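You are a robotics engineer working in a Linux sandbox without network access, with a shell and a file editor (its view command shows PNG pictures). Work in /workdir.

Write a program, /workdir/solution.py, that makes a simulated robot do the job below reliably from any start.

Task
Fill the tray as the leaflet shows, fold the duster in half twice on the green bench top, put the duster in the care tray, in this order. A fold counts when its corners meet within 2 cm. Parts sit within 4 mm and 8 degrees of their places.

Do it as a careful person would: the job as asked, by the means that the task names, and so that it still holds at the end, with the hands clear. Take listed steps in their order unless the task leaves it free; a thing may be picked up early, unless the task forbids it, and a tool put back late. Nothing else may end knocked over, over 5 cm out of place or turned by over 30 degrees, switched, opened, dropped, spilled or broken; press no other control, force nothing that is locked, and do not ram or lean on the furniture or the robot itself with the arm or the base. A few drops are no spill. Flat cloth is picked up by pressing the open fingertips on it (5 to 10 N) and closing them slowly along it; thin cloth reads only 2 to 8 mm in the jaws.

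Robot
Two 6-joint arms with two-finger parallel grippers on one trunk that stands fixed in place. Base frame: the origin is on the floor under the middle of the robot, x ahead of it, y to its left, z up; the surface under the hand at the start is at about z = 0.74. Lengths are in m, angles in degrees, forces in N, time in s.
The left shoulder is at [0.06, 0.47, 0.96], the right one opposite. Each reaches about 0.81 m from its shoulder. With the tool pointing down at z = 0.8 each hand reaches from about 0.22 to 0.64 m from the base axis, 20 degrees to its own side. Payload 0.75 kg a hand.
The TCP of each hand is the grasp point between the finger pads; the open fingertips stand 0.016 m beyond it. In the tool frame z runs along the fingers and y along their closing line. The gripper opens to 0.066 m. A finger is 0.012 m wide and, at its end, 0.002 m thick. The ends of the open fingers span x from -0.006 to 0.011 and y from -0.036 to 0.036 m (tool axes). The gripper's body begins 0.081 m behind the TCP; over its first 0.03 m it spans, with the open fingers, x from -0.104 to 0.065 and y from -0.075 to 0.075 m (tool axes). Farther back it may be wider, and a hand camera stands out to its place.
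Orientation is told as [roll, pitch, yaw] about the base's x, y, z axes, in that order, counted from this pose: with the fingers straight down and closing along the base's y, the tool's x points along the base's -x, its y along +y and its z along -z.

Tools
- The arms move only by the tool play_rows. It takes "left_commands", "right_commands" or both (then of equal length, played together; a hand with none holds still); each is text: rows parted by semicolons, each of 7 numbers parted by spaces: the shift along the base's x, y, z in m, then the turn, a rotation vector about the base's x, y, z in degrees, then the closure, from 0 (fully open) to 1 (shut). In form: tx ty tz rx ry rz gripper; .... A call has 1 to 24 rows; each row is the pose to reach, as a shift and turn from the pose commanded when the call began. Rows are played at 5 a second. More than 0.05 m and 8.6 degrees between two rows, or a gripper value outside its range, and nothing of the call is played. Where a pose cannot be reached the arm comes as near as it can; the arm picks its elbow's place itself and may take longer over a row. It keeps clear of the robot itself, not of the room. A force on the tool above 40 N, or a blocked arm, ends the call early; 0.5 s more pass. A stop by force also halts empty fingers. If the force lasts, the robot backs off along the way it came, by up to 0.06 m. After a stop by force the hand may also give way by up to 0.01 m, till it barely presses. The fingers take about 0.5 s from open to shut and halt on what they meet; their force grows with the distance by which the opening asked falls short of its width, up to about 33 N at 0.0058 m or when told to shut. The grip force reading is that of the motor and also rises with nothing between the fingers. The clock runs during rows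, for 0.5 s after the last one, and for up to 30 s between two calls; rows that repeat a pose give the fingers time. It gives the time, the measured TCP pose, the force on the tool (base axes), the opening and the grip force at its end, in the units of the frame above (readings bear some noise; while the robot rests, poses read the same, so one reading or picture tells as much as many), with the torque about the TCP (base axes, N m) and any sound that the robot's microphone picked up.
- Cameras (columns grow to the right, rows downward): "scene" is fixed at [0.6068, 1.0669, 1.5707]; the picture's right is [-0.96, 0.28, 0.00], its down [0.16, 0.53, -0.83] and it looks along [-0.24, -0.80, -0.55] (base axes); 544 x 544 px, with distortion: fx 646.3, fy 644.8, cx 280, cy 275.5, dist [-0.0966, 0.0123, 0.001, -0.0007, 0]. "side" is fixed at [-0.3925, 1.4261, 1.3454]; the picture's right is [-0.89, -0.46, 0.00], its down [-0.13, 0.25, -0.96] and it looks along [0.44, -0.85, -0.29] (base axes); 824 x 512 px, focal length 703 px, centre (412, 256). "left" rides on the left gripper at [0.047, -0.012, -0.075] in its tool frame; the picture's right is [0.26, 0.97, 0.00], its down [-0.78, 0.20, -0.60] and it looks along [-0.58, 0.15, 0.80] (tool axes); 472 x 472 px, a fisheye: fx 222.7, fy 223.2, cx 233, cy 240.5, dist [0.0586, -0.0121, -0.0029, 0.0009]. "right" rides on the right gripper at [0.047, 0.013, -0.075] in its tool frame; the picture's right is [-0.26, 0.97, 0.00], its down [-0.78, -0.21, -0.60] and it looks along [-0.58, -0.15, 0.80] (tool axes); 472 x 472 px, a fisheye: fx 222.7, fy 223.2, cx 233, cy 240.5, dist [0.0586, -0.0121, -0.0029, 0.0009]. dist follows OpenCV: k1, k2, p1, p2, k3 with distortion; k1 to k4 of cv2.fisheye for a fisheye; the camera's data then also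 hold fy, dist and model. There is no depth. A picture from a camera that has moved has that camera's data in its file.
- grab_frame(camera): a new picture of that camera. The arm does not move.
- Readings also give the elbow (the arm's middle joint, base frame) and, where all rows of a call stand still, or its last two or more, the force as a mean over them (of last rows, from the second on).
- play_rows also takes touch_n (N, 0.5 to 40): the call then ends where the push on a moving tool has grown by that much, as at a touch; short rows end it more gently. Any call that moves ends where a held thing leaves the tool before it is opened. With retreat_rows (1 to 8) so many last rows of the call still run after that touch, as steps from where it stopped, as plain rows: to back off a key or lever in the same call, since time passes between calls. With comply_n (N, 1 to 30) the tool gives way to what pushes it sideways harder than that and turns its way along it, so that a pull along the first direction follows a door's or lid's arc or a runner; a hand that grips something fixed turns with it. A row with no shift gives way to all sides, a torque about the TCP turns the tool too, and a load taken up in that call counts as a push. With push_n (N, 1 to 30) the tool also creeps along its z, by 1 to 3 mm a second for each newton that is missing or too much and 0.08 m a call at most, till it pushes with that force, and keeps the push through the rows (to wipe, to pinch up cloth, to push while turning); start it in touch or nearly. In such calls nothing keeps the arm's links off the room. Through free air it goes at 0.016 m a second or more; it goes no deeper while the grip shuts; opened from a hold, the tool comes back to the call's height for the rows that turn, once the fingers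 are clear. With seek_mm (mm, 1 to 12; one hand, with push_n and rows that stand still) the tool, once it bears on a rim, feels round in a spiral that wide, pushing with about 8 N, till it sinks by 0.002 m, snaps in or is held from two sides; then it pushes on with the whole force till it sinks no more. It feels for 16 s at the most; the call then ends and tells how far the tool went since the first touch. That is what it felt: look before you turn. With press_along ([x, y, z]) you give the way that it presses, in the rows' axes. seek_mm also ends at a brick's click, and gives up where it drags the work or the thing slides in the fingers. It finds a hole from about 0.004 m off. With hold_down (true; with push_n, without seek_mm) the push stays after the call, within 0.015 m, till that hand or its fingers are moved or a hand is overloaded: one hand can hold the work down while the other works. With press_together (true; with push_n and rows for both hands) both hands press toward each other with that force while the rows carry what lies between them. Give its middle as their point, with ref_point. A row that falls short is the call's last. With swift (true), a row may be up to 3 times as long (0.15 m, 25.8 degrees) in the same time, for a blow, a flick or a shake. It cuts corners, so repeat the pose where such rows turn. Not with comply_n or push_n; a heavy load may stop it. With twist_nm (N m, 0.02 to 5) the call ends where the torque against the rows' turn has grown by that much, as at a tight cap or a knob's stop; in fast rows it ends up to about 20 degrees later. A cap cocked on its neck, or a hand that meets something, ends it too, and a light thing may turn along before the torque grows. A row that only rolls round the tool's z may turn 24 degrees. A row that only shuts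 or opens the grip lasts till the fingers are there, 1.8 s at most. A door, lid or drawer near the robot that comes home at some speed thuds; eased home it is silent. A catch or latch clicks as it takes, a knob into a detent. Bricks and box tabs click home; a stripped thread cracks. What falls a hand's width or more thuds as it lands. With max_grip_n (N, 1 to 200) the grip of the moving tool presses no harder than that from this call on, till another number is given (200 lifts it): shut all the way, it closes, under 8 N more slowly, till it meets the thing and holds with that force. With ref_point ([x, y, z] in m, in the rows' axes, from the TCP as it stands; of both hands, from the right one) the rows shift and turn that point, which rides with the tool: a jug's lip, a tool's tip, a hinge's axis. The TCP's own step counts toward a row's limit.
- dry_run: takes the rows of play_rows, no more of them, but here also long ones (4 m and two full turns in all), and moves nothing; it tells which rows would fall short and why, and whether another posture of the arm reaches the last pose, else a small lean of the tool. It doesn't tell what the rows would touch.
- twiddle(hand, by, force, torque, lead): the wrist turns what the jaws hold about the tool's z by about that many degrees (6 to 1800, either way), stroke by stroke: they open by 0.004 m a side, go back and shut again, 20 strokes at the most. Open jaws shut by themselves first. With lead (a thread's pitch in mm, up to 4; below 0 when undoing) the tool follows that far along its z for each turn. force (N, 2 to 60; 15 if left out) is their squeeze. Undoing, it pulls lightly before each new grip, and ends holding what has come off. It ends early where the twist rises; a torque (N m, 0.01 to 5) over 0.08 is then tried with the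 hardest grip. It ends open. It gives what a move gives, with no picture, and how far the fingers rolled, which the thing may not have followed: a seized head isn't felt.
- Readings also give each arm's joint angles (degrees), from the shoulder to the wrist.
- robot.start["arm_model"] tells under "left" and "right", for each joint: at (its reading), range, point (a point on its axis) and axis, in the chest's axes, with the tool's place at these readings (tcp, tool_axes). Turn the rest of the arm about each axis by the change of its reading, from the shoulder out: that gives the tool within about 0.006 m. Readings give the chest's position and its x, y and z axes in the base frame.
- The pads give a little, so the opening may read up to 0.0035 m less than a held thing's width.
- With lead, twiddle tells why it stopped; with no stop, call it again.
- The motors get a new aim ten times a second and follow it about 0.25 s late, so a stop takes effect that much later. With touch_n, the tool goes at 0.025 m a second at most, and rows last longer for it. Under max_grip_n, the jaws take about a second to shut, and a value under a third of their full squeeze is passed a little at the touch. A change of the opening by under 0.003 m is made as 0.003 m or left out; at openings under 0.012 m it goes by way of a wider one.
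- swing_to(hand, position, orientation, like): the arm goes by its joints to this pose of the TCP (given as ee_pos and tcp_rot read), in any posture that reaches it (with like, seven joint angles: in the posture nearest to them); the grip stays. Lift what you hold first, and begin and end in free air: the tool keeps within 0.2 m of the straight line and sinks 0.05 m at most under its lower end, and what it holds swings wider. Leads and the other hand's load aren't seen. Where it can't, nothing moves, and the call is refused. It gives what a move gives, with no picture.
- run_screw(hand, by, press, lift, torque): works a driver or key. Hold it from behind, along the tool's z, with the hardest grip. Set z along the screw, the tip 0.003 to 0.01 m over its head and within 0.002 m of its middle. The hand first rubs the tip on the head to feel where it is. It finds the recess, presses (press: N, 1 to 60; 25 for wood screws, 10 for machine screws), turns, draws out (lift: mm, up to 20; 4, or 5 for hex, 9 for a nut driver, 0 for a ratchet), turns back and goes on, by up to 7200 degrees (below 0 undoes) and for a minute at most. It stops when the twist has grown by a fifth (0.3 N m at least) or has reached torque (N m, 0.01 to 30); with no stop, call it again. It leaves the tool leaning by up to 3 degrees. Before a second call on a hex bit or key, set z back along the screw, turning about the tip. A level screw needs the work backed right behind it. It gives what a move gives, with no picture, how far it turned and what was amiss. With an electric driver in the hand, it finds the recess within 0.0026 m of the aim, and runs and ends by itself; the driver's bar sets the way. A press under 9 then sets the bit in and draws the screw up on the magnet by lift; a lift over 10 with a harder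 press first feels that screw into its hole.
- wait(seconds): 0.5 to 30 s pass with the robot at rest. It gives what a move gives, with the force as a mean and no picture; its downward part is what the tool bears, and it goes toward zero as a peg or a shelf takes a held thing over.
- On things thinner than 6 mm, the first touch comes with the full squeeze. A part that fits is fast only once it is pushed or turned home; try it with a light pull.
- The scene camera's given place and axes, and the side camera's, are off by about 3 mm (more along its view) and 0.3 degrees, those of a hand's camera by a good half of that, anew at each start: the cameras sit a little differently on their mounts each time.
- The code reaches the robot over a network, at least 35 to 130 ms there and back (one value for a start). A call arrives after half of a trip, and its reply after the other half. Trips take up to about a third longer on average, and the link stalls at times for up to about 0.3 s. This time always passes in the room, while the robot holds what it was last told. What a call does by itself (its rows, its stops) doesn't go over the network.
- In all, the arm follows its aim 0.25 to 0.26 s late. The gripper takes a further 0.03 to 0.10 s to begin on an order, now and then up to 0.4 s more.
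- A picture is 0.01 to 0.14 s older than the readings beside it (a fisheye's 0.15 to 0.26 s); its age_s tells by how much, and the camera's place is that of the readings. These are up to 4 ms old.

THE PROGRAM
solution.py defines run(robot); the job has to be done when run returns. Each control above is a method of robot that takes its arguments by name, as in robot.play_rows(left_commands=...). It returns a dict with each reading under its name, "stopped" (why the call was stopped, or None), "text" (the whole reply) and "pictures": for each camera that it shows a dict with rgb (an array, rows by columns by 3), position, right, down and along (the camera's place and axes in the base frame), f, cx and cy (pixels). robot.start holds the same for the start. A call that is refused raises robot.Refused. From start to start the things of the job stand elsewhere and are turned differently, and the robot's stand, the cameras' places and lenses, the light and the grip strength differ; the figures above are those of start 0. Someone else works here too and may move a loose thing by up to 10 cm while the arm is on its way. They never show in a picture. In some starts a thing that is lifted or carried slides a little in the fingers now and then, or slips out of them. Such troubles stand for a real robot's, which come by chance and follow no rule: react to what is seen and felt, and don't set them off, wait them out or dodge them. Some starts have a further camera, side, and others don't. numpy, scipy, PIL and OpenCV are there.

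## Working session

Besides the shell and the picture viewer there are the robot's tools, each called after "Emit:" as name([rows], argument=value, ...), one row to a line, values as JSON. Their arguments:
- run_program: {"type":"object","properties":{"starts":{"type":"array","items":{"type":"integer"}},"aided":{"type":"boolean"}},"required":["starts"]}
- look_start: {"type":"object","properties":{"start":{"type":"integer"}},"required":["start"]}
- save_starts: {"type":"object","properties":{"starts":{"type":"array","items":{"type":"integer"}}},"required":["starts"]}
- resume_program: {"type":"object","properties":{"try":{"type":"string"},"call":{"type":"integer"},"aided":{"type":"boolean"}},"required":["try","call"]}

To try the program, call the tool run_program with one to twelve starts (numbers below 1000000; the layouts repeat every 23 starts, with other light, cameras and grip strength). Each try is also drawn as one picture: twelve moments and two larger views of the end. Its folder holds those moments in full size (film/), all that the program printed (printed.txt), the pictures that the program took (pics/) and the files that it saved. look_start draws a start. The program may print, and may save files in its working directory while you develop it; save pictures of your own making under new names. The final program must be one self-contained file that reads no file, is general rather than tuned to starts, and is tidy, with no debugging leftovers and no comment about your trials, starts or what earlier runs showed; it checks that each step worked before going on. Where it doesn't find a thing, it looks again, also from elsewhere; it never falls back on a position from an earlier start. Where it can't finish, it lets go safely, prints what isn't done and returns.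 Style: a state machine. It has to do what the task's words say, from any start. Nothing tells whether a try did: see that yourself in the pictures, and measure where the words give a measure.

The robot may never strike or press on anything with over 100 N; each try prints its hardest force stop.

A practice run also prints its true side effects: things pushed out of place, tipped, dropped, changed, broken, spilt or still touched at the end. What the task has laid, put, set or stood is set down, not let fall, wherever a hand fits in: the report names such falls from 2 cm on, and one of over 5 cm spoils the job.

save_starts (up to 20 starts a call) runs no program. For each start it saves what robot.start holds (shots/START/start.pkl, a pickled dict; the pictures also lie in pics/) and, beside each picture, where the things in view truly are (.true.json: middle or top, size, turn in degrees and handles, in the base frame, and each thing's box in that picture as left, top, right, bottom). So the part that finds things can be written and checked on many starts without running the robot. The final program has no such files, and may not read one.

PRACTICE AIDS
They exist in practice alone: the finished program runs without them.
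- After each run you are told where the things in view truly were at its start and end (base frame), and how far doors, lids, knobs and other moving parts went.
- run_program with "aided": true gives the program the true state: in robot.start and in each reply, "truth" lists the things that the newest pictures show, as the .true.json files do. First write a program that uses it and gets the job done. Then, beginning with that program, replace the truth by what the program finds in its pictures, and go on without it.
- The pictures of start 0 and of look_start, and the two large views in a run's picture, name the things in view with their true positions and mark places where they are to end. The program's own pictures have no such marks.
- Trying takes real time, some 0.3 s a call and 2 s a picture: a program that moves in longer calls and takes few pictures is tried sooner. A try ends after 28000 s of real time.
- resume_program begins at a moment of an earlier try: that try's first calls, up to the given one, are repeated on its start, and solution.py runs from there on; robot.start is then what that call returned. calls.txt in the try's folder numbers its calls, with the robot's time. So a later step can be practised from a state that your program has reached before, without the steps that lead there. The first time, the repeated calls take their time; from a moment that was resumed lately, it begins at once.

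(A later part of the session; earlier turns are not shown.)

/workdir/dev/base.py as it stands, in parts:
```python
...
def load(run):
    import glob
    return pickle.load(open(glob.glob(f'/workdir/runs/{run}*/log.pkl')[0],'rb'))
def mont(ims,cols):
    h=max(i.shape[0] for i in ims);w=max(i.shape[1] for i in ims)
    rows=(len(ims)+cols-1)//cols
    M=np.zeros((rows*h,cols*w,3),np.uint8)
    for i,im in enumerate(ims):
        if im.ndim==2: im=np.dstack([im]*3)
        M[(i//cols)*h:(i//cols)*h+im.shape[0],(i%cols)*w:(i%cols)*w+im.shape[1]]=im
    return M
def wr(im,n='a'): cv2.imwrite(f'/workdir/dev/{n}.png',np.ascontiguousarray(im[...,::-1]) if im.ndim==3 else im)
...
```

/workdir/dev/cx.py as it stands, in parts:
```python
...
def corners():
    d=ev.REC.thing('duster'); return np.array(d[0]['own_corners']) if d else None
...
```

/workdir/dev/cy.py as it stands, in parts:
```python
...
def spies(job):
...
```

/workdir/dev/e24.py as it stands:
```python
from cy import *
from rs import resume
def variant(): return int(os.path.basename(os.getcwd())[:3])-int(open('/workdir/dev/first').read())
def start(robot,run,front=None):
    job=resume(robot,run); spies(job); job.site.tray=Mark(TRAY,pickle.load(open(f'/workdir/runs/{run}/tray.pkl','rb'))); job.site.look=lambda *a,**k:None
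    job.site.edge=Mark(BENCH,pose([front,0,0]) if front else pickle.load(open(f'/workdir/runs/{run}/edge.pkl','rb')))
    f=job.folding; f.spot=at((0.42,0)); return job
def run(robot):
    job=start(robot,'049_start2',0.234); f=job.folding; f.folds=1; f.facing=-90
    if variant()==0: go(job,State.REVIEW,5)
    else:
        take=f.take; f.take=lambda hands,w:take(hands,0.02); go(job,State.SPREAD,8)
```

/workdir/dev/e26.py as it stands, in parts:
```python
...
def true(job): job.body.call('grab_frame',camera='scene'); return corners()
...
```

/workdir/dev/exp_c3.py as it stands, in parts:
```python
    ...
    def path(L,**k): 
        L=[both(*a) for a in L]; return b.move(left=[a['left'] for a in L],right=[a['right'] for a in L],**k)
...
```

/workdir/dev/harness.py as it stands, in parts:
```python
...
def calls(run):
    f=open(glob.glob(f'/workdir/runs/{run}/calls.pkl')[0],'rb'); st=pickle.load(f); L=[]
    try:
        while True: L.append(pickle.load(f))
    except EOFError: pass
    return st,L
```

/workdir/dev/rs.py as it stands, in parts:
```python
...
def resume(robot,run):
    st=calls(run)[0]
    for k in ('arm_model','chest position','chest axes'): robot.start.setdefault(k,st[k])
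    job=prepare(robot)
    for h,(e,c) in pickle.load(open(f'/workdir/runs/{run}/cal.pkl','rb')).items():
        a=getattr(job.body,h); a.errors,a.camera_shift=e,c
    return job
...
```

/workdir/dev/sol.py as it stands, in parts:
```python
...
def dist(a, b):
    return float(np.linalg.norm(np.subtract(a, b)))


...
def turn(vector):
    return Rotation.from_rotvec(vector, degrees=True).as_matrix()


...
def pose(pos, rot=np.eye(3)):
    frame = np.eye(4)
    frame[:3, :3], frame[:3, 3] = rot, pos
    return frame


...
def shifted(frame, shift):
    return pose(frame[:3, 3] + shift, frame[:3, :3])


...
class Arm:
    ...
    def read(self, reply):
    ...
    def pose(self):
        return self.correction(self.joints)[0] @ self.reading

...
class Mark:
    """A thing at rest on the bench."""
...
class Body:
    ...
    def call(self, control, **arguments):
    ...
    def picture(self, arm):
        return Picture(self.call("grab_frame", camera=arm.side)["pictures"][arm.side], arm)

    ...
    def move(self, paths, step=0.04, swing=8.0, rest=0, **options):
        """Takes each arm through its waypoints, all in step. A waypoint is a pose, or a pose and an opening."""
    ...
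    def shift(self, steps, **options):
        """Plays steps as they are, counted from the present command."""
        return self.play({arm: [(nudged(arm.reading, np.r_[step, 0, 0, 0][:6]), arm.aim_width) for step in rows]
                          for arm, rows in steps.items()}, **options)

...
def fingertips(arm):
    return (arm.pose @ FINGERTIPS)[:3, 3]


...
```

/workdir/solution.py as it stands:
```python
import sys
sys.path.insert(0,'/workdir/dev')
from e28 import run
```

View /workdir/dev/a.png

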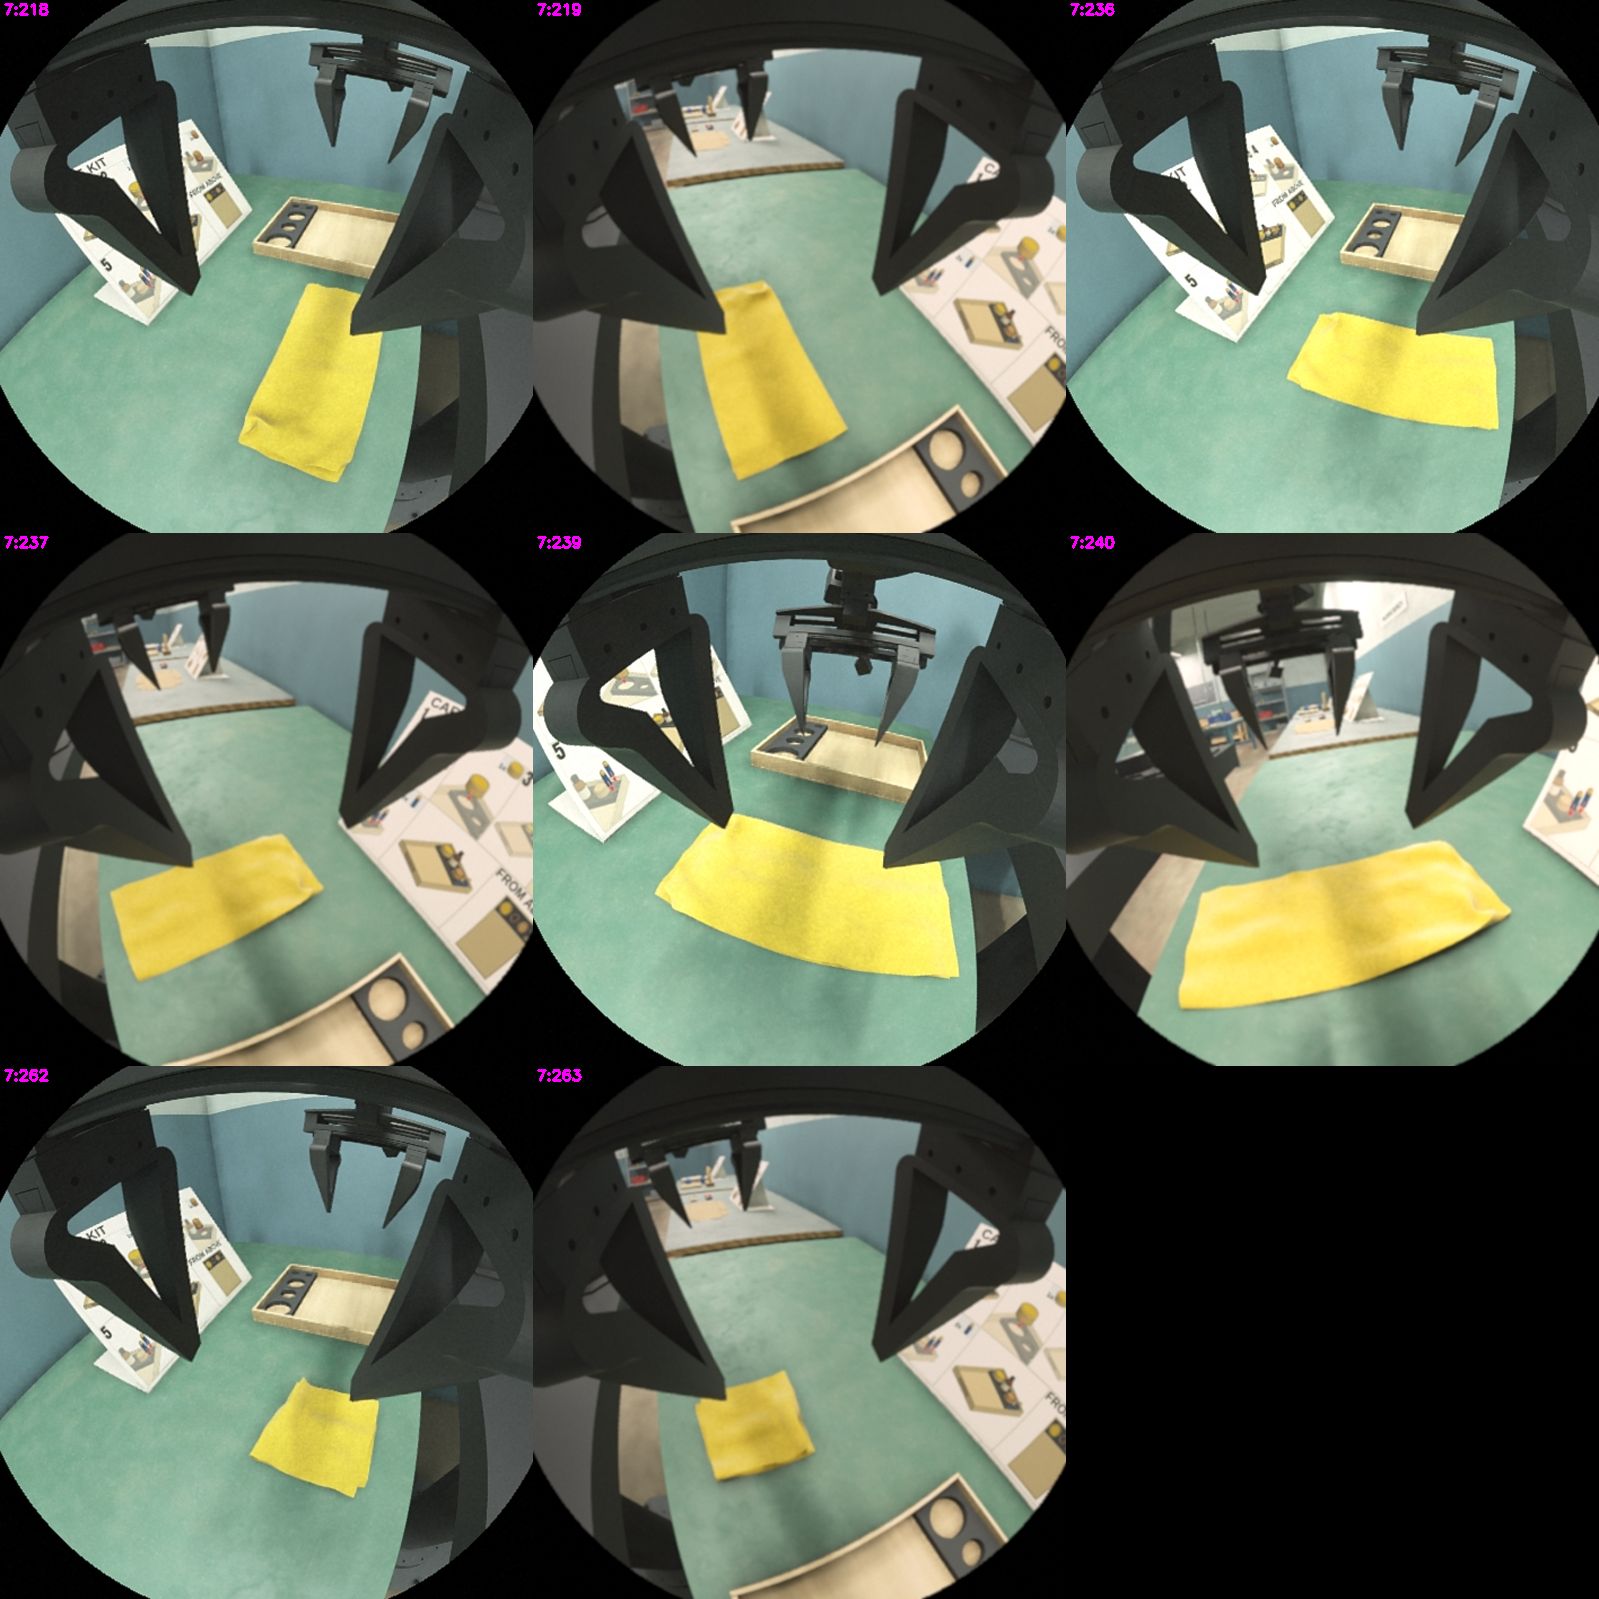

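```bash
cd /workdir/dev; for f in $(ls e[0-9]*.py | sort -V); do echo "$f $(date -r $f +%H:%M): $(head -1 $f | cut -c1-150)"; done; ls ../runs | cut -d_ -f1 | uniq -c | tr '\n' ' '; ls /tmp/src_ctx9; diff /tmp/src_ctx9/s5_cloth.py ../src/s5_cloth.py | grep '^<' | sed -n 1,400p | grep -n "def " 
```

```text
e1.py 03:56: from rs import *
e2.py 04:06: from rs import *
e3.py 04:17: from rs import *
e4.py 04:31: from rs import *
e5.py 04:44: from rs import *
e6.py 04:59: from rs import *
e7.py 05:13: from e6 import *
e8.py 05:20: from e6 import *
e9.py 05:29: from e6 import *
e10.py 05:38: from rs import *
e11.py 05:50: from e10 import *
e12.py 06:13: from rs import *
e13.py 06:18: from e12 import *
e14.py 06:22: from e12 import *
e15.py 06:29: from rs import *
e16.py 06:34: from rs import *
e17.py 06:39: from e16 import *
e18.py 06:47: from e17 import *
e19.py 06:59: from e18 import square,G
e20.py 07:17: from cy import *
e21.py 08:04: from cy import *
e22.py 08:15: from e21 import *
e23.py 08:22: from e22 import *
e24.py 08:40: from cy import *
e25.py 08:51: from e24 import *
e26.py 09:02: from e24 import *
e27.py 09:14: from e24 import *
e28.py 10:19: from cy import *
      1 003       3 004       2 005       4 006       3 007       1 008       3 009       3 010       4 011      12 012       1 013       8 014       1 015       1 016       1 017       1 018       1 019       1 020       1 021       1 022       1 023       1 024       1 025       1 026       1 027       1 028       1 029       1 030       1 031       1 032       1 033       1 034       1 035       1 036       1 037       1 038       1 039       1 040       1 041       1 042       1 043       1 044       1 045       1 046       1 047       1 048      12 049       1 050       1 051       1 052       1 053       1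 054       1 055       1 056       1 057       1 058       1 059       1 060       1 061       1 062       1 063       1 064       1 065       1 066      12 067      12 068 s1_core.py
s1b_shapes.py
s2_body.py
s3_site.py
s3b_outline.py
s4_parts.py
s4b_handling.py
s5_cloth.py
s9_main.py
10:<     def bring(self, turned, slack):
15:<     def choose_side(self, tips):
33:<     def plan_hang(self, a, b):
45:<     def take(self, hands, opening):
76:<     def near_corners(self, guesses):
84:<     def refold(self):
89:<         def beside(corners, ahead, height):
```

```bash
cd /workdir/dev; sed -n '/def fold/,/def stow/p' /tmp/src_ctx9/s5_cloth.py; cat e26.py e27.py; python3 - <<'E'
import json,glob
f=sorted(glob.glob('/workdir/shots/0/**/*scene*.true.json',recursive=True))[0]
for t in (json.load(open(f)) if isinstance(json.load(open(f)),list) else json.load(open(f)).get('things',[])):
    if t.get('name') in('duster',) or 'tray' in t.get('name',''): print(t)
E
```

```text
    def fold(self):
        """Lifts the duster by its middle line, so that the halves hang together, and lays both the same way."""
        body, hands, inset, leans = self.body, self.hands, 0.014, (15, 15)
        sides = {arm: self.outline.side(90 * side) for arm, side in self.both()}
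        body.go({arm: [over((a + b) / 2 + UP * 0.13, heading(b - a) + 90, 10)] for arm, (a, b) in sides.items()}, rest=2)
        close = {arm: Outline([body.picture(arm)]) for arm in body.arms}
        frames = {arm: close[arm].measure(*sides[arm]) if close[arm].found else None for arm in body.arms}
        if any(frame is None for frame in frames.values()):
            raise Setback("the duster no longer lies as it did")
        hands.pinch({arm: over(apply(frame, [0, inset, 0]), heading(frame[:3, 1]), leans[0]) for arm, frame in frames.items()}, FULL_OPEN)
        span = dist(fingertips(self.left), fingertips(self.right))
        hands.carry({arm: [shifted(arm.pose, UP * 0.12)] for arm in body.arms})
        hands.carry(self.abreast(span, leans, [(0.08, 0.16, 0)]), step=0.025)
        span = hands.stretch(SIDE - 2 * inset + 0.004)
        course = [(-0.03, 0.16, 10), (-0.03, 0.075, 15), (0.03, 0.07, 25), (0.09, 0.05, 35), (0.15, 0.02, 35), (0.18, 0.008, 35), (0.19, 0.003, 35)]
        hands.carry(self.abreast(span, leans, course), step=0.018)
        hands.release(body.arms, 0.022, np.array([1.3, 0, 0]))
        self.folds, self.facing, self.spot = 1, 0.0, at((self.front + 0.14, self.place[1]))
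        return State.REVIEW

    def near_corners(self, guesses):
        """Has each hand look at its corner of the strip's near end; None if one of them doesn't show."""
        across = unit(guesses[self.left] - guesses[self.right])
        close = {arm: Outline([self.body.picture(arm)]) for arm in self.body.arms}
        corners = {arm: close[arm].corner(guesses[arm], np.cross(across, UP), -side * across) if close[arm].found else None
                   for arm, side in self.both()}
        return None if any(corner is None for corner in corners.values()) else corners

    def refold(self):
        """Takes the strip by its near end, lays its other half on the bench and brings the held corners back onto that half's."""
        body, hands, arms = self.body, self.hands, self.body.arms
        opening, insets, leans = 0.04, {self.left: 0.024, self.right: 0.012}, (26, 34)

        def beside(corners, ahead, height):
            across = unit(corners[self.left] - corners[self.right])
            return {arm: over(corners[arm] + ahead * np.cross(across, UP) - side * insets[arm] * across + UP * height, heading(-side * across), lean)
                    for (arm, side), lean in zip(self.both(), leans)}

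        corners = dict(zip(arms, self.outline.side(180)))
        body.go({arm: [hand] for arm, hand in beside(corners, 0.05, 0.09).items()}, rest=2)
        corners = self.near_corners(corners)
        if corners is None:
            raise Setback("the duster no longer lies as it did")
        across = corners[self.left] - corners[self.right]
        hands.pinch(beside(corners, 0.009 + opening / 2, 0), opening, {arm: 0.005 * side * unit(across) for arm, side in self.both()})
        span = dist(fingertips(self.left), fingertips(self.right))
        hands.carry(self.abreast(span, leans, [(0.08, 0.12, 0), (0.08, 0.28, 0)]), step=0.03)
        span = hands.stretch(dist(across, 0) - sum(insets.values()))
        course = [(-0.03, 0.28), (-0.03, 0.19), (0.04, 0.185), (0.12, 0.15), (0.22, 0.1), (0.255, 0.09), (0.19, 0.105), (0.135, 0.085)]
        hands.carry(self.abreast(span, leans, [(x, height, 0) for x, height in course]), step=0.02, rest=2)
        corners = {arm: at((self.front + 0.05, self.place[1] + side * (span / 2 + insets[arm]))) for arm, side in self.both()}
        for ahead, height in ((0.055, 0.045), (0.032, 0.016)):
            corners = self.near_corners(corners) or corners
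            spare = (dist(*corners.values()) - span - sum(insets.values())) * unit(corners[self.left] - corners[self.right])
            aims = {self.left: corners[self.left] - 0.2 * spare, self.right: corners[self.right] + 0.8 * spare}
            hands.carry({arm: [hand] for arm, hand in beside(aims, ahead, height).items()}, step=0.012, rest=2)
        for height in (0.01, 0.005):
            goals = beside(aims, 0.023, height)
            body.shift({arm: [(goals[arm][:3, 3] - arm.pos) * share for share in (0.5, 1, 1)] for arm in arms})
        hands.release(arms, 0.016)
        self.folds, self.facing, self.spot = 2, 0.0, at((self.front + 0.12, self.place[1]))
        return State.REVIEW

    def review(self):
        """Looks whether the last fold is good, and what comes next."""
        outline = self.look()
        if outline.misfit(SIDE / self.folds, SIDE / 2) > 0.03:
            return State.SPREAD
        if self.folds == 2:
            return State.STOW
        start, end = outline.side(self.facing)
        self.facing = heading(end - start) - 90
        return self.bring(wrap(-90 - self.facing), 18) or State.REFOLD

    def stow(self):
from e24 import *
def true(job): job.body.call('grab_frame',camera='scene'); return corners()
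def trial(job,spot,u,v,push,per,lean,w=0.066):
    f=job.folding; b=job.body; H=f.hands; L=b.left
    h=over(spot,heading(v),lean); H.press({L:h},w,push); c0=true(job); t0=fingertips(L)
    for _ in range(3):
        n=int(L.width/per)+1
        if not b.play({L:[(L.reading,L.width*(1-s)) for s in np.r_[np.arange(1,n+1)/n,1,1]]},push_n=push,press_along=DOWN): break
    c1=true(job); d=(c1-c0)@u*1e3; w1=L.width; dr=(fingertips(L)-t0)*1e3
    b.picture(L); H.lift([L],0.03); d2=(true(job)-c0)@u*1e3
    log('TRIAL push %d per %.0f lean %d: near %.0f/%.0f far %.0f/%.0f w %.1f; lifted near %.0f/%.0f far %.0f/%.0f w %.1f drift %s'%(push,per*1e3,lean,d[0],d[3],d[1],d[2],w1*1e3,d2[0],d2[3],d2[1],d2[2],L.width*1e3,dr.round()))
    b.shift({L:[UP*(BENCH_Z+0.004-fingertips(L)[2])*s for s in(.5,1,1)]}); H.level([L],8); H.stroke([L],w,8); H.lift([L],0.06)
def run(robot):
    job=start(robot,'049_start2',0.234); f=job.folding; f.folds=1; f.look(); job.body.park(job.body.right)
    a,bb=f.outline.side(90); u=unit(a-bb); v=np.cross(UP,-u); m=(a+bb)/2+0.022*v
    job.body.go({job.body.left:[over(m+UP*0.1,heading(v),10)]})
    for k,t in zip((0,-0.075,0.075),[[(20,0.008,0),(10,0.07,0),(5,0.008,0)],[(10,0.008,0),(28,0.008,0),(10,0.003,0)],[(20,0.07,0),(10,0.008,30),(20,0.008,30)]][variant()]): trial(job,m+k*u,u,v,*t[:2],max(t[2],14*(k>0)))
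from e24 import *
def T(job,tag):
    job.body.call('grab_frame',camera='scene'); c=corners(); t=fingertips(job.body.left)
    log('  T',tag,(t*1e3).round(),*['%s'%((q-t)*1e3).round() for q in c],gaps(c))
def refold(job,opening=0.05,rim=0.006,inset=0.02,pin=True,shoot=0.022,push=12,leans=(20,38),still=1):
    self=job.folding; body, hands, arms = self.body, self.hands, self.body.arms; L,R=arms
    insets={L:inset,R:0.012}
    def beside(corners, ahead, height, out=0.0):
        across = unit(corners[L] - corners[R])
        return {arm: over(corners[arm] + ahead * np.cross(across, UP) + (out- side * insets[arm]) * across + UP * height, heading(-side * across), lean) for (arm, side), lean in zip(self.both(), leans)}
    corners = dict(zip(arms, self.outline.side(180)))
    body.go({arm: [hand] for arm, hand in beside(corners, 0.05, 0.09).items()}, rest=2)
    corners = self.near_corners(corners); across = corners[L] - corners[R]; u=np.cross(unit(across),UP)
    H=beside(corners, rim + opening / 2, 0); hands.press(H,opening,push); T(job,'pressed')
    hands.stroke(H,0,push,{arm: 0.005 * side * unit(across)-still*u*opening/2 for arm, side in self.both()}); hands.lift(H,0.03); T(job,'pinched %.1f'%(L.width*1e3))
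    span = dist(fingertips(L), fingertips(R))
    hands.carry(self.abreast(span, leans, [(0.08, 0.12, 0), (0.08, 0.28, 0)]), step=0.03)
    span = hands.stretch(dist(across, 0) - sum(insets.values())); T(job,'hanging')
    course = [(-0.03, 0.28), (-0.03, 0.18), (0.04, 0.175), (0.12, 0.145), (0.22, 0.1), (0.255, 0.09), (0.19, 0.1), (0.13, 0.08)]
    hands.carry(self.abreast(span, leans, [(x, height, 0) for x, height in course]), step=0.02, rest=2)
    corners = {arm: at((self.front + 0.05, self.place[1] + side * (span / 2 + insets[arm]))) for arm, side in self.both()}
    def aims():
        spare = (dist(*corners.values()) - span - sum(insets.values())) * unit(corners[L] - corners[R])
        return {L: corners[L] - 0.1 * spare, R: corners[R] + 0.9 * spare}
    corners = self.near_corners(corners) or corners
    hands.carry({arm: [hand] for arm, hand in beside(aims(), 0.045, 0.05).items()}, step=0.012, rest=2)
    corners = self.near_corners(corners) or corners; A=aims(); end=(rim+0.003 if pin else rim+opening/2-0.005)-0.008
    P=[beside(A,end-s,h,s) for s,h in((shoot,0.045),(shoot,0.026),(shoot/2,0.011),(0,0.003))]
    hands.carry({a:[p[a] for p in P[:2]] for a in arms},step=0.012); T(job,'over'); body.picture(L)
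    hands.carry({a:[p[a] for p in P[2:]] for a in arms},step=0.006)
    body.shift({arm: [(P[-1][arm][:3, 3] - arm.pos) * share for share in (0.5, 1, 1)] for arm in arms}); T(job,'placed'); body.picture(L)
    if pin:
        hands.level(arms,4); hands.stroke(arms,opening+0.005,4,{a:u*opening/2 for a in arms}); T(job,'ironed'); body.picture(L); hands.lift(arms,0.06)
    else: hands.release(arms, 0.016)
    self.folds, self.facing, self.spot = 2, 0.0, at((self.front + 0.12, self.place[1])); self.review()
def run(robot):
    job=start(robot,'049_start2',0.234); f=job.folding; f.folds=1; f.look()
    [lambda:refold(job),lambda:refold(job,0.04,0.009,0.018,False,still=0)][variant()](); f.stow(); f.confirm()
{'name': 'duster', 'centre': [0.587, 0.19, 0.762], 'corners': [[0.542, 0.256, 0.741], [0.594, 0.102, 0.76], [0.689, 0.135, 0.741], [0.561, 0.305, 0.745]], 'top_z': 0.805, 'own_corners': [[0.561, 0.305, 0.745], [0.565, 0.2, 0.741], [0.689, 0.135, 0.741], [0.544, 0.22, 0.779]], 'lies_open': 0.2, 'box': [93, 352, 183, 435]}
{'name': 'care tray', 'top': [0.391, -0.375, 0.744], 'size': [0.22, 0.218], 'yaw': -90.0}
{'name': 'care tray', 'centre': [0.428, -0.375, 0.755], 'size': [0.232, 0.304, 0.03], 'yaw': -90.0, 'tilt': 0, 'foot_top_z': [0.74, 0.77], 'box': [122, 196, 255, 264]}
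```

```bash
cd /workdir/dev; cat e24.py rs.py use.sh build.sh harness.py; sed -n '/^191 /,/^219 /p' ../runs/068_start7/log.txt | cut -c1-220
```

```text
from cy import *
from rs import resume
def variant(): return int(os.path.basename(os.getcwd())[:3])-int(open('/workdir/dev/first').read())
def start(robot,run,front=None):
    job=resume(robot,run); spies(job); job.site.tray=Mark(TRAY,pickle.load(open(f'/workdir/runs/{run}/tray.pkl','rb'))); job.site.look=lambda *a,**k:None
    job.site.edge=Mark(BENCH,pose([front,0,0]) if front else pickle.load(open(f'/workdir/runs/{run}/edge.pkl','rb')))
    f=job.folding; f.spot=at((0.42,0)); return job
def run(robot):
    job=start(robot,'049_start2',0.234); f=job.folding; f.folds=1; f.facing=-90
    if variant()==0: go(job,State.REVIEW,5)
    else:
        take=f.take; f.take=lambda hands,w:take(hands,0.02); go(job,State.SPREAD,8)
"""resumed experiments: the calibration comes from the earlier try"""
from cx import *
import pickle
def resume(robot,run):
    st=calls(run)[0]
    for k in ('arm_model','chest position','chest axes'): robot.start.setdefault(k,st[k])
    job=prepare(robot)
    for h,(e,c) in pickle.load(open(f'/workdir/runs/{run}/cal.pkl','rb')).items():
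        a=getattr(job.body,h); a.errors,a.camera_shift=e,c
    return job
class X:
    def __init__(s,robot,run):
        s.job=resume(robot,run); s.b=s.job.body; s.f=s.job.folding; s.L,s.R=s.b.left,s.b.right
    def tr(s,t): dus(t,s.job,'scene'); return corners()
    def tip(s,arm): return apply(arm.pose,[0.0035,0,TIP])
    def pinch(s,arm,h,w,push=8):
        b=s.b; h=h@pose([-0.0035,0,0])
        b.go({arm:[raised(arm.pose,0.08),(shifted(h,UP*0.04),w)]},rest=1)
        b.come_down(arm,shifted(h,UP*0.014),within=0.0015,tries=3)
        b.shift({arm:[-UP*d for d in np.arange(0.005,0.04,0.005)]},touch_n=4); t0=s.tip(arm); s.even(arm,push)
        for _ in range(3):
            if not b.play({arm:[(arm.reading,x) for x in np.r_[np.arange(arm.width-0.005,0.002,-0.005),0,0]]},push_n=push,press_along=[0,0,-1]): break
        log('pinch',arm.side,'%.1f'%(arm.width*1e3),'aim',apply(h,[0.0035,0,TIP])*1e3,'touch',t0*1e3,'end',s.tip(arm)*1e3)
    def even(s,arm,push):
        b=s.b; out=[]; roll=lambda: np.degrees(np.arcsin(arm.pose[2,1])); step=-roll()
        for _ in range(8):
            ax=unit(np.cross(arm.pose[:3,1],UP))
            b.shift({arm:[np.r_[0,0,0,ax*step]]*3},push_n=push,press_along=[0,0,-1],ref_point=list(arm.pose[:3,2]*TIP))
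            u=-(arm.torque@ax)/(max(arm.force[2],3)*(arm.width/2+0.003)); out.append('%.2f:%.2f'%(roll(),u))
            if arm.force[2]<push-2.5: step=0; continue
            if abs(u)<0.4: break
            step=-np.sign(u)*max(0.3,np.sign(u)*roll())
        log('even',*out)
    def hand(s,arm,p,yaw,lean,toward):
        for l in range(int(lean),80,2):
            h=tool(p,yaw,l,toward)@pose([-0.0035,0,-TIP])
            if arm.reaches(h): break
        return h
    def peek(s,arm,p,d=0.25):
        s.b.go({arm:[raised(arm.pose,0.08),(s.f.view(arm,at(p),d,arm.azimuth(p)),FULL_OPEN)]},rest=2); s.b.picture(arm)
def gaps(c): return ' '.join('%d%d:%.0f'%(i,j,dist(c[i],c[j])*1e3) for i in range(4) for j in range(i) if dist(c[i],c[j])<0.1)
#!/bin/sh
printf "import sys\nsys.path.insert(0,'/workdir/dev')\nfrom $1 import run\n" > /workdir/solution.py
#!/bin/sh
cd /workdir/src; cat $(LC_ALL=C ls s*.py) > /workdir/dev/sol.py
import pickle, numpy as np, time, glob
class Rec:
    """wraps the robot, records all calls"""
    def __init__(s,robot):
        s._r=robot; s.start=robot.start; s.Refused=robot.Refused; s.truth=robot.start.get('truth'); s.f=open('calls.pkl','wb'); s.n=0; s.clock=robot.start.get('clock',0)
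        pickle.dump(robot.start,s.f); s.hook=None
    def __getattr__(s,name):
        def f(**kw):
            r=getattr(s._r,name)(**kw); s.n+=1; s.last=r; s.clock=r.get('clock',s.clock)
            if r.get('truth') is not None: s.truth=r['truth']
            pickle.dump((name,kw,r),s.f); s.f.flush()
            if s.hook: s.hook(name,kw,r)
            return r
        return f
    def thing(s,n): return [t for t in s.truth if t['name']==n]
def calls(run):
    f=open(glob.glob(f'/workdir/runs/{run}/calls.pkl')[0],'rb'); st=pickle.load(f); L=[]
    try:
        while True: L.append(pickle.load(f))
    except EOFError: pass
    return st,L
191 341   TRUE look ('(544 184 744) (253 163 741) (261 -120 741) (550 -102 742)', 0.96, 0.748)
191 341    look area 1.01 stray 7 fit 10 cuts [3. 3. 3. 3.] front 235 quad [ 270. -119.  556. -108.  552.  190.  263.  173.] GAPS 
191 341 FOLD
194 343    press [407. 168.]-85/15 [ 411. -100.]-267/15
196 348    come_down [-0.253   0.6911 -0.3622  0.2722  0.5135  0.3413]
198 353    come_down [-0.6002  0.6734 -0.2502 -0.0501 -0.0047 -0.1472]
204 367   TRUE pinched ('(498 186 743) (284 168 741) (289 -122 741) (520 -103 742)', 0.77, 0.778)
204 367    pinch left 2.2 [403. 169. 755.] right 1.9 [ 408. -103.  751.] GAPS 
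207 371   TRUE hanging ('(324 182 793) (310 166 802) (316 -113 783) (326 -103 784)', 0.1, 0.931)
207 371    stretch span 269 of 264 pull 4.6 widths 2.1 1.9 GAPS 10:23 32:14
209 375   TRUE waited ('(319 182 793) (311 163 802) (310 -114 784) (320 -103 784)', 0.09, 0.931)
211 378   TRUE shaken ('(319 180 802) (311 162 811) (311 -116 795) (322 -105 795)', 0.09, 0.942)
214 384   TRUE placed ('(301 185 741) (310 161 742) (296 -116 741) (294 -106 741)', 0.48, 0.763)
214 384    tips [418. 169. 742.] [419. -97. 742.] GAPS 10:26 32:10
216 387 REVIEW
219 390   TRUE look ('(300 184 741) (309 161 742) (296 -116 741) (294 -106 741)', 0.5, 0.754)
```

```bash
cd /workdir/dev; cat > rz.py <<'E'
"""resumed cloth experiments"""
from cy import *
from rs import resume
def variant(): return int(os.path.basename(os.getcwd())[:3])-int(open('/workdir/dev/first').read())
def start(robot,run):
    job=resume(robot,run); spies(job); job.site.tray=Mark(TRAY,pickle.load(open(f'/workdir/runs/{run}/tray.pkl','rb'))); job.site.look=lambda *a,**k:None
    f=job.folding; f.edges=pickle.load(open(f'/workdir/runs/{run}/edge.pkl','rb')); f.spot=at((0.42,0))
    for a in job.body.arms:
        if a.width<0.012: a.aim_width=0
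    return job
def here(): return '%s_%s'%(open('/workdir/dev/base').read().strip(),os.path.basename(os.getcwd()).split('_')[1])
def pairs(job,tag,n=110):
    job.body.call('grab_frame',camera='scene'); c=corners()*1e3
    log('  P',tag,*['%d%d%s'%(i,j,(c[i]-c[j]).round().astype(int)) for i in range(4) for j in range(i) if dist(c[i],c[j])<n],'abs',*[q.round().astype(int) for q in c])
E
cat > e29.py <<'E'
from rz import *
def run(robot):
    job=start(robot,here()); f=job.folding; b=job.body; L,R=b.arms
    pairs(job,'start'); b.move({a:[shifted(a.pose,UP*0.1)] for a in b.arms},rest=2); pairs(job,'up')
    base={a:a.pose for a in b.arms}; mid=(fingertips(L)+fingertips(R))/2
    def tiltto(*ts,**k):
        b.move({a:[pose(mid,turn([t,0,0]))@pose(-mid)@base[a] for t in ts] for a in b.arms},rest=2,**k); pairs(job,'tilt %s w %.1f %.1f'%(ts,L.width*1e3,R.width*1e3))
    for t in (10,0,-10,0,20,0,-20,0,30,0,-30,0): tiltto(t/2 if t else last/2,t); last=t
    tiltto(15,30,15,0,-18,0,10,0,-5,0)
    def sway(*ys):
        b.shift({a:[np.array([0,y,0]) for y in ys] for a in b.arms}); b.call('wait',seconds=1.5); pairs(job,'sway')
    sway(0.024,0.024,-0.024,-0.024,0.024,0.024,-0.02,-0.02,0.012,0.012,-0.006,-0.006,0)
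    b.picture(L)
E
./use.sh e29; echo 69 > first; echo 068 > base
```

```text
(no output)
```

Emit:
resume_program(try="068_start7", call=207, aided=true)

```text
start 7: the program ran to its end; ended at 405 s after 33 calls; force stops 0; side effects: care wax on the floor; care oil on the floor; care block on the floor; care stick1 on the floor; care stick2 on the floor; care cloth is still touched; picture: runs/069_start7/film.png
truly, at the start (base frame, m): wax tin middle [0.321, 0.379, 0.755], turned -40.0 degrees; oil bottle middle [0.317, 0.475, 0.782], turned -38.0 degrees; cork sanding block middle [0.346, 0.302, 0.757], turned 180.0 degrees; filler stick middle [0.378, 0.506, 0.766], turned -61.0 degrees; filler stick middle [0.585, 0.406, 0.766], turned 0.0 degrees; duster middle [0.524, 0.259, 0.76], its own corners [[0.491, 0.359, 0.741], [0.506, 0.265, 0.741], [0.615, 0.162, 0.741], [0.488, 0.264, 0.786]], 20% lying open; green bench top top [0.608, 0.05, 0.74], turned -90.0 degrees; care tray top [0.391, -0.275, 0.744], turned -90.0 degrees; care tray middle [0.428, -0.275, 0.755], turned -90.0 degrees
truly, at the end (base frame, m): wax tin middle [0.324, 0.768, 0.015], turned -165.0 degrees; oil bottle middle [0.233, 0.759, 0.017], turned 107.0 degrees; cork sanding block middle [0.293, 0.705, 0.017], turned 155.0 degrees; filler stick middle [0.254, 0.822, 0.008], turned -120.0 degrees; filler stick middle [0.286, 0.734, 0.008], turned -80.0 degrees; duster middle [0.311, 0.032, 0.951], its own corners [[0.317, 0.178, 0.887], [0.309, 0.159, 0.897], [0.312, -0.118, 0.882], [0.321, -0.107, 0.883]], 11% lying open; green bench top top [0.608, 0.05, 0.74], turned -90.0 degrees; care tray top [0.391, -0.275, 0.744], turned -90.0 degrees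; care tray middle [0.428, -0.275, 0.755], turned -90.0 degrees
truly, parts that move: sample box lid flap turns from 90 (shut) to 0 (open) degrees: 0 at the start, 0 to 0 on the way, 0 at the end
```

```bash
cd /workdir; cat runs/069_*/log.txt
```

```text
1 371   P start 10[ -8 -19   9] 32[ 9 10  1] abs [321 182 793] [313 163 802] [ 320 -113  784] [ 329 -103  785]
3 372   P up 10[ -8 -19   9] 32[10 11  1] abs [319 182 890] [311 163 899] [ 311 -114  880] [ 321 -103  881]
5 374   P tilt (5.0, 10) w 2.1 1.9 10[ -9 -25   4] 32[10 11  2] abs [318 201 924] [309 176 928] [310 -88 860] [320 -77 862]
7 375   P tilt (5.0, 0) w 2.1 1.9 10[ -3 -19   9] 32[ 9 11  0] abs [319 176 886] [316 157 895] [ 309 -120  886] [ 318 -109  886]
9 377   P tilt (-5.0, -10) w 2.1 1.9 10[ -8 -14  12] 32[10 11 -1] abs [318 160 866] [310 146 878] [ 311 -133  909] [ 321 -122  908]
11 378   P tilt (-5.0, 0) w 2.1 1.9 10[-10 -21   8] 32[ 9 12  1] abs [316 188 893] [306 167 901] [ 309 -108  874] [318 -96 875]
13 380   P tilt (10.0, 20) w 2.1 1.9 10[ -6 -31  -1] 32[11  9  4] abs [318 209 946] [312 178 945] [307 -64 837] [318 -55 841]
15 382   P tilt (10.0, 0) w 2.1 1.9 10[ -3 -19  10] 32[ 9 11  1] abs [318 176 884] [315 157 894] [ 312 -120  885] [ 321 -109  886]
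17 384   P tilt (-10.0, -20) w 2.1 1.9 10[-10 -10  15] 32[11 11 -3] abs [315 135 846] [305 125 861] [ 315 -146  940] [ 326 -135  937]
19 386   P tilt (-10.0, 0) w 2.1 1.9 10[-12 -20   8] 32[ 9 11  0] abs [318 187 893] [306 167 901] [ 310 -109  874] [319 -98 874]
21 388   P tilt (15.0, 30) w 2.1 1.9 10[  0 -46 -10] 32[13 11  5] abs [318 215 975] [318 169 965] [305 -43 830] [318 -32 835]
23 390   P tilt (15.0, 0) w 2.1 1.9 10[ -9 -18  10] 32[ 8 11  0] abs [317 182 884] [308 164 894] [ 307 -114  874] [ 315 -103  874]
25 392   P tilt (-15.0, -30) w 2.1 1.9 10[-4 -7 17] 32[ 7 11 -4] abs [310 113 838] [306 106 855] [ 320 -153  968] [ 327 -142  964]
27 394   P tilt (-15.0, 0) w 2.1 1.9 10[ -9 -19  10] 32[ 9 11  0] abs [315 184 884] [306 165 894] [ 307 -112  873] [ 316 -101  873]
29 399   P tilt (15, 30, 15, 0, -18, 0, 10, 0, -5, 0) w 2.1 1.9 10[ -6 -20   9] 32[ 9 11  0] abs [316 181 886] [310 161 895] [ 311 -115  881] [ 320 -104  881]
32 405   P sway 10[ -8 -19  10] 32[ 9 11  1] abs [317 178 887] [309 159 897] [ 312 -118  882] [ 321 -107  883]
```

```bash
cd /workdir/dev; cat > t37.py <<'E'
"""t37.py cols run:n,n.. -> enlarged crops of the duster in any picture"""
import sys
from data import *
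from base import mont,wr
cols=int(sys.argv[1]); ims=[]
for a in sys.argv[2:]:
    run,idx=a.split(':'); st,L=calls(run.replace('s','_start'))
    for n in eval('['+idx+']'):
        name,k,r=L[n-1]; im=r['pictures'][k['camera']]['rgb']; b=[t for t in r['truth'] if t['name']=='duster'][0]['box']
        c=np.array([b[0]+b[2],b[1]+b[3]])/2; h=max(b[2]-b[0],b[3]-b[1])/2+10; S=1500//cols; s=S/2/h
        im=cv2.warpAffine(im,np.array([[s,0,S/2-s*c[0]],[0,s,S/2-s*c[1]]]),(S,S),flags=cv2.INTER_CUBIC); cv2.putText(im,'%s:%d'%(run,n),(3,14),0,0.5,(255,0,255),2); ims.append(im)
wr(mont(ims,cols))
E
python3 t37.py 3 069s7:3,21,25,32,33 068s7:204
```

```text
Traceback (most recent call last):
  File "/workdir/dev/t37.py", line 9, in <module>
    name,k,r=L[n-1]; im=r['pictures'][k['camera']]['rgb']; b=[t for t in r['truth'] if t['name']=='duster'][0]['box']
                                                             ~~~~~~~~~~~~~~~~~~~~~~~~~~~~~~~~~~~~~~~~~~~~~~~~~^^^^^^^
KeyError: 'box'
```

View /workdir/dev/a.png

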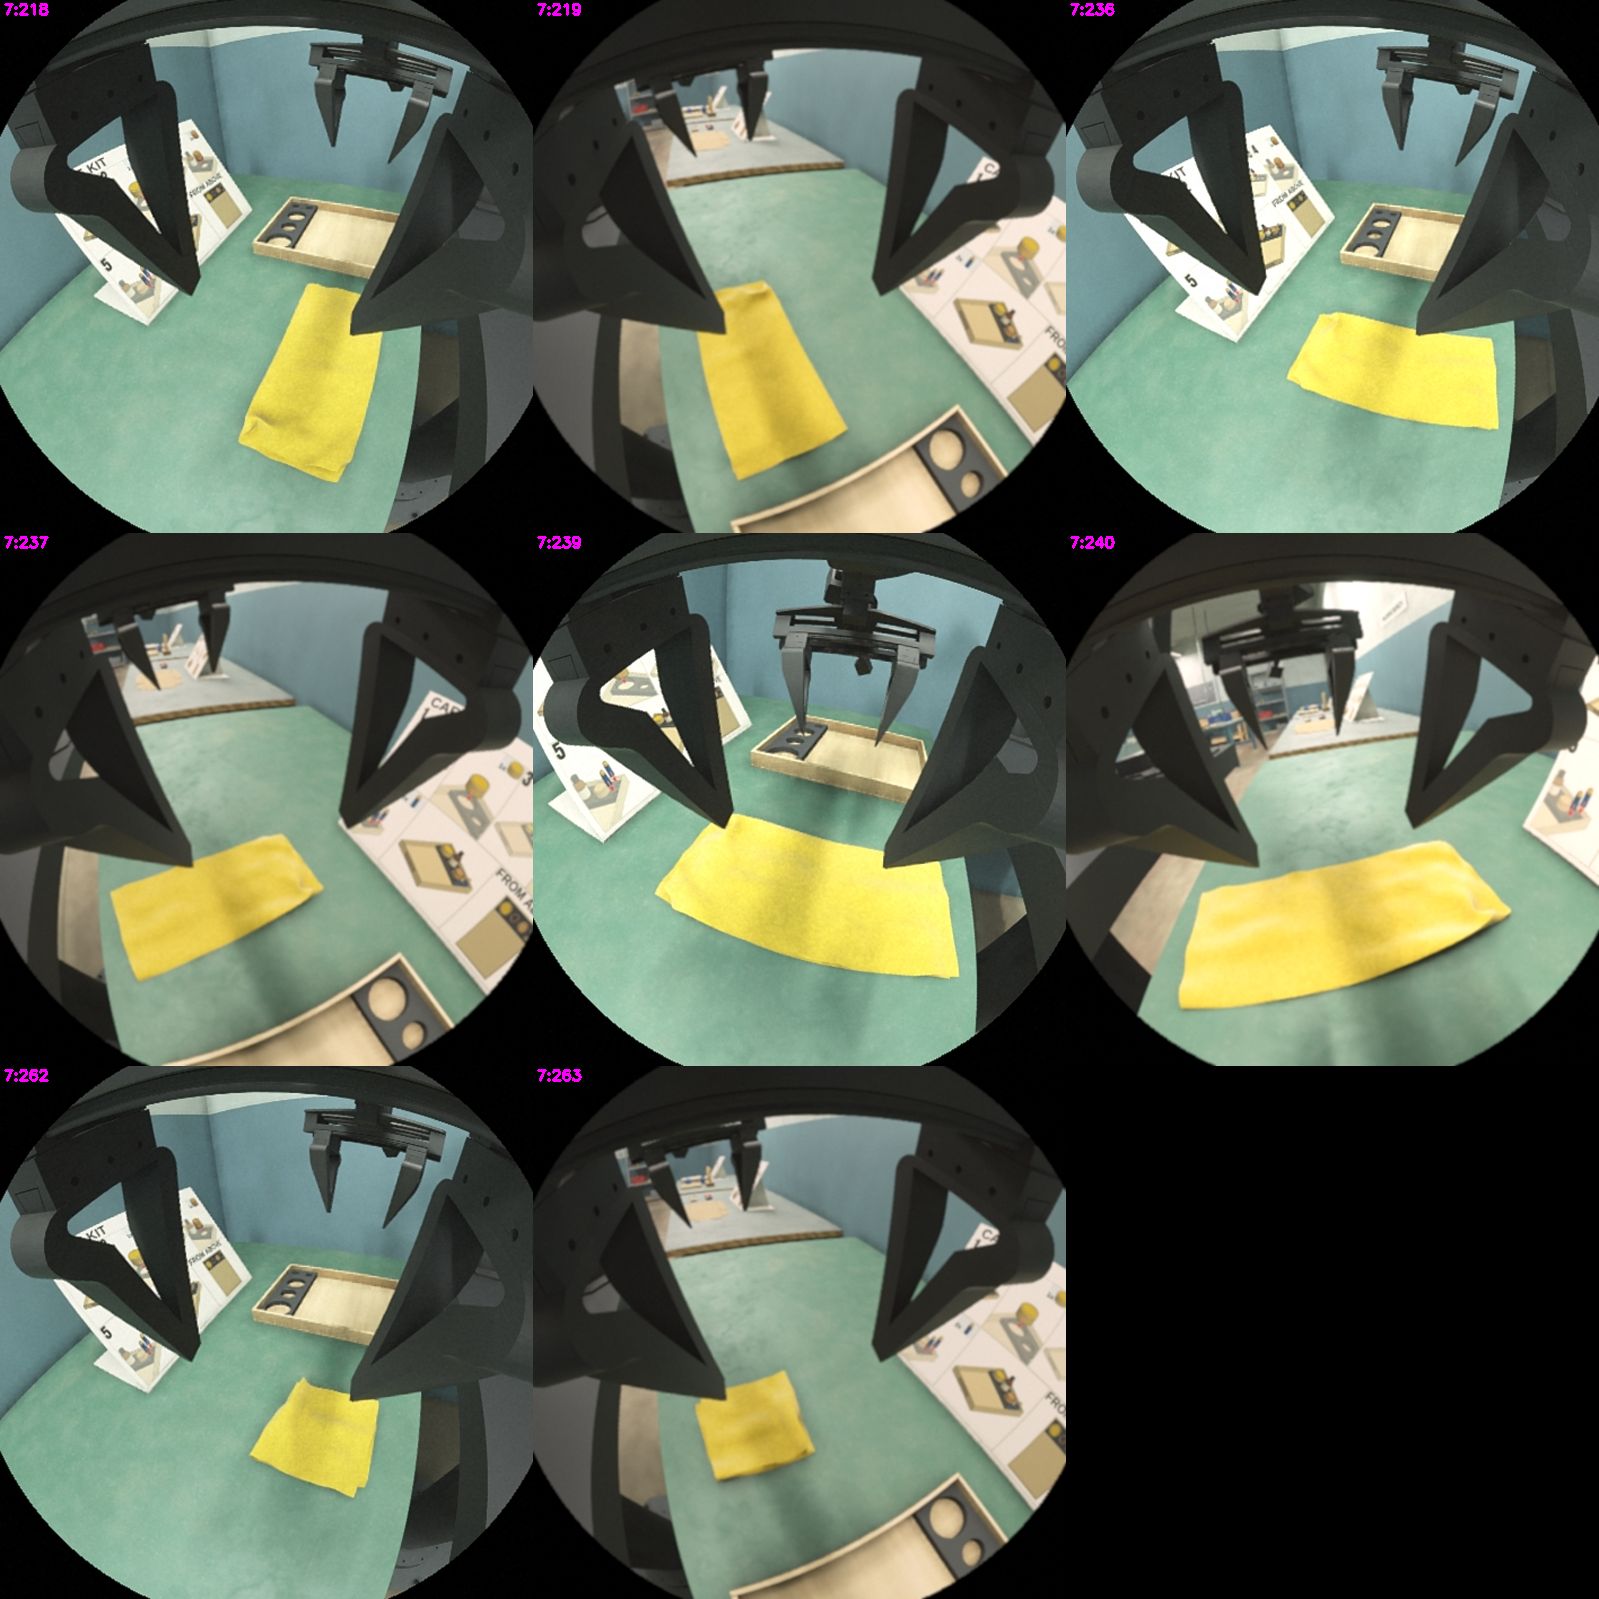

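```bash
cd /workdir/dev; python3 - <<'E'
s=open('t37.py').read()
s=s.replace("b=[t for t in r['truth'] if t['name']=='duster'][0]['box']","q=im.astype(int); m=np.uint8((q[...,0]>q[...,2]+70)&(q[...,1]>q[...,2]+55)); _,lab,stt,_=cv2.connectedComponentsWithStats(m); x,y,w,hh,_=stt[1+stt[1:,4].argmax()]; b=(x,y,x+w,y+hh)")
open('t37.py','w').write(s)
E
python3 t37.py 3 069s7:3,21,25,32,33 068s7:204
```

```text
(no output)
```

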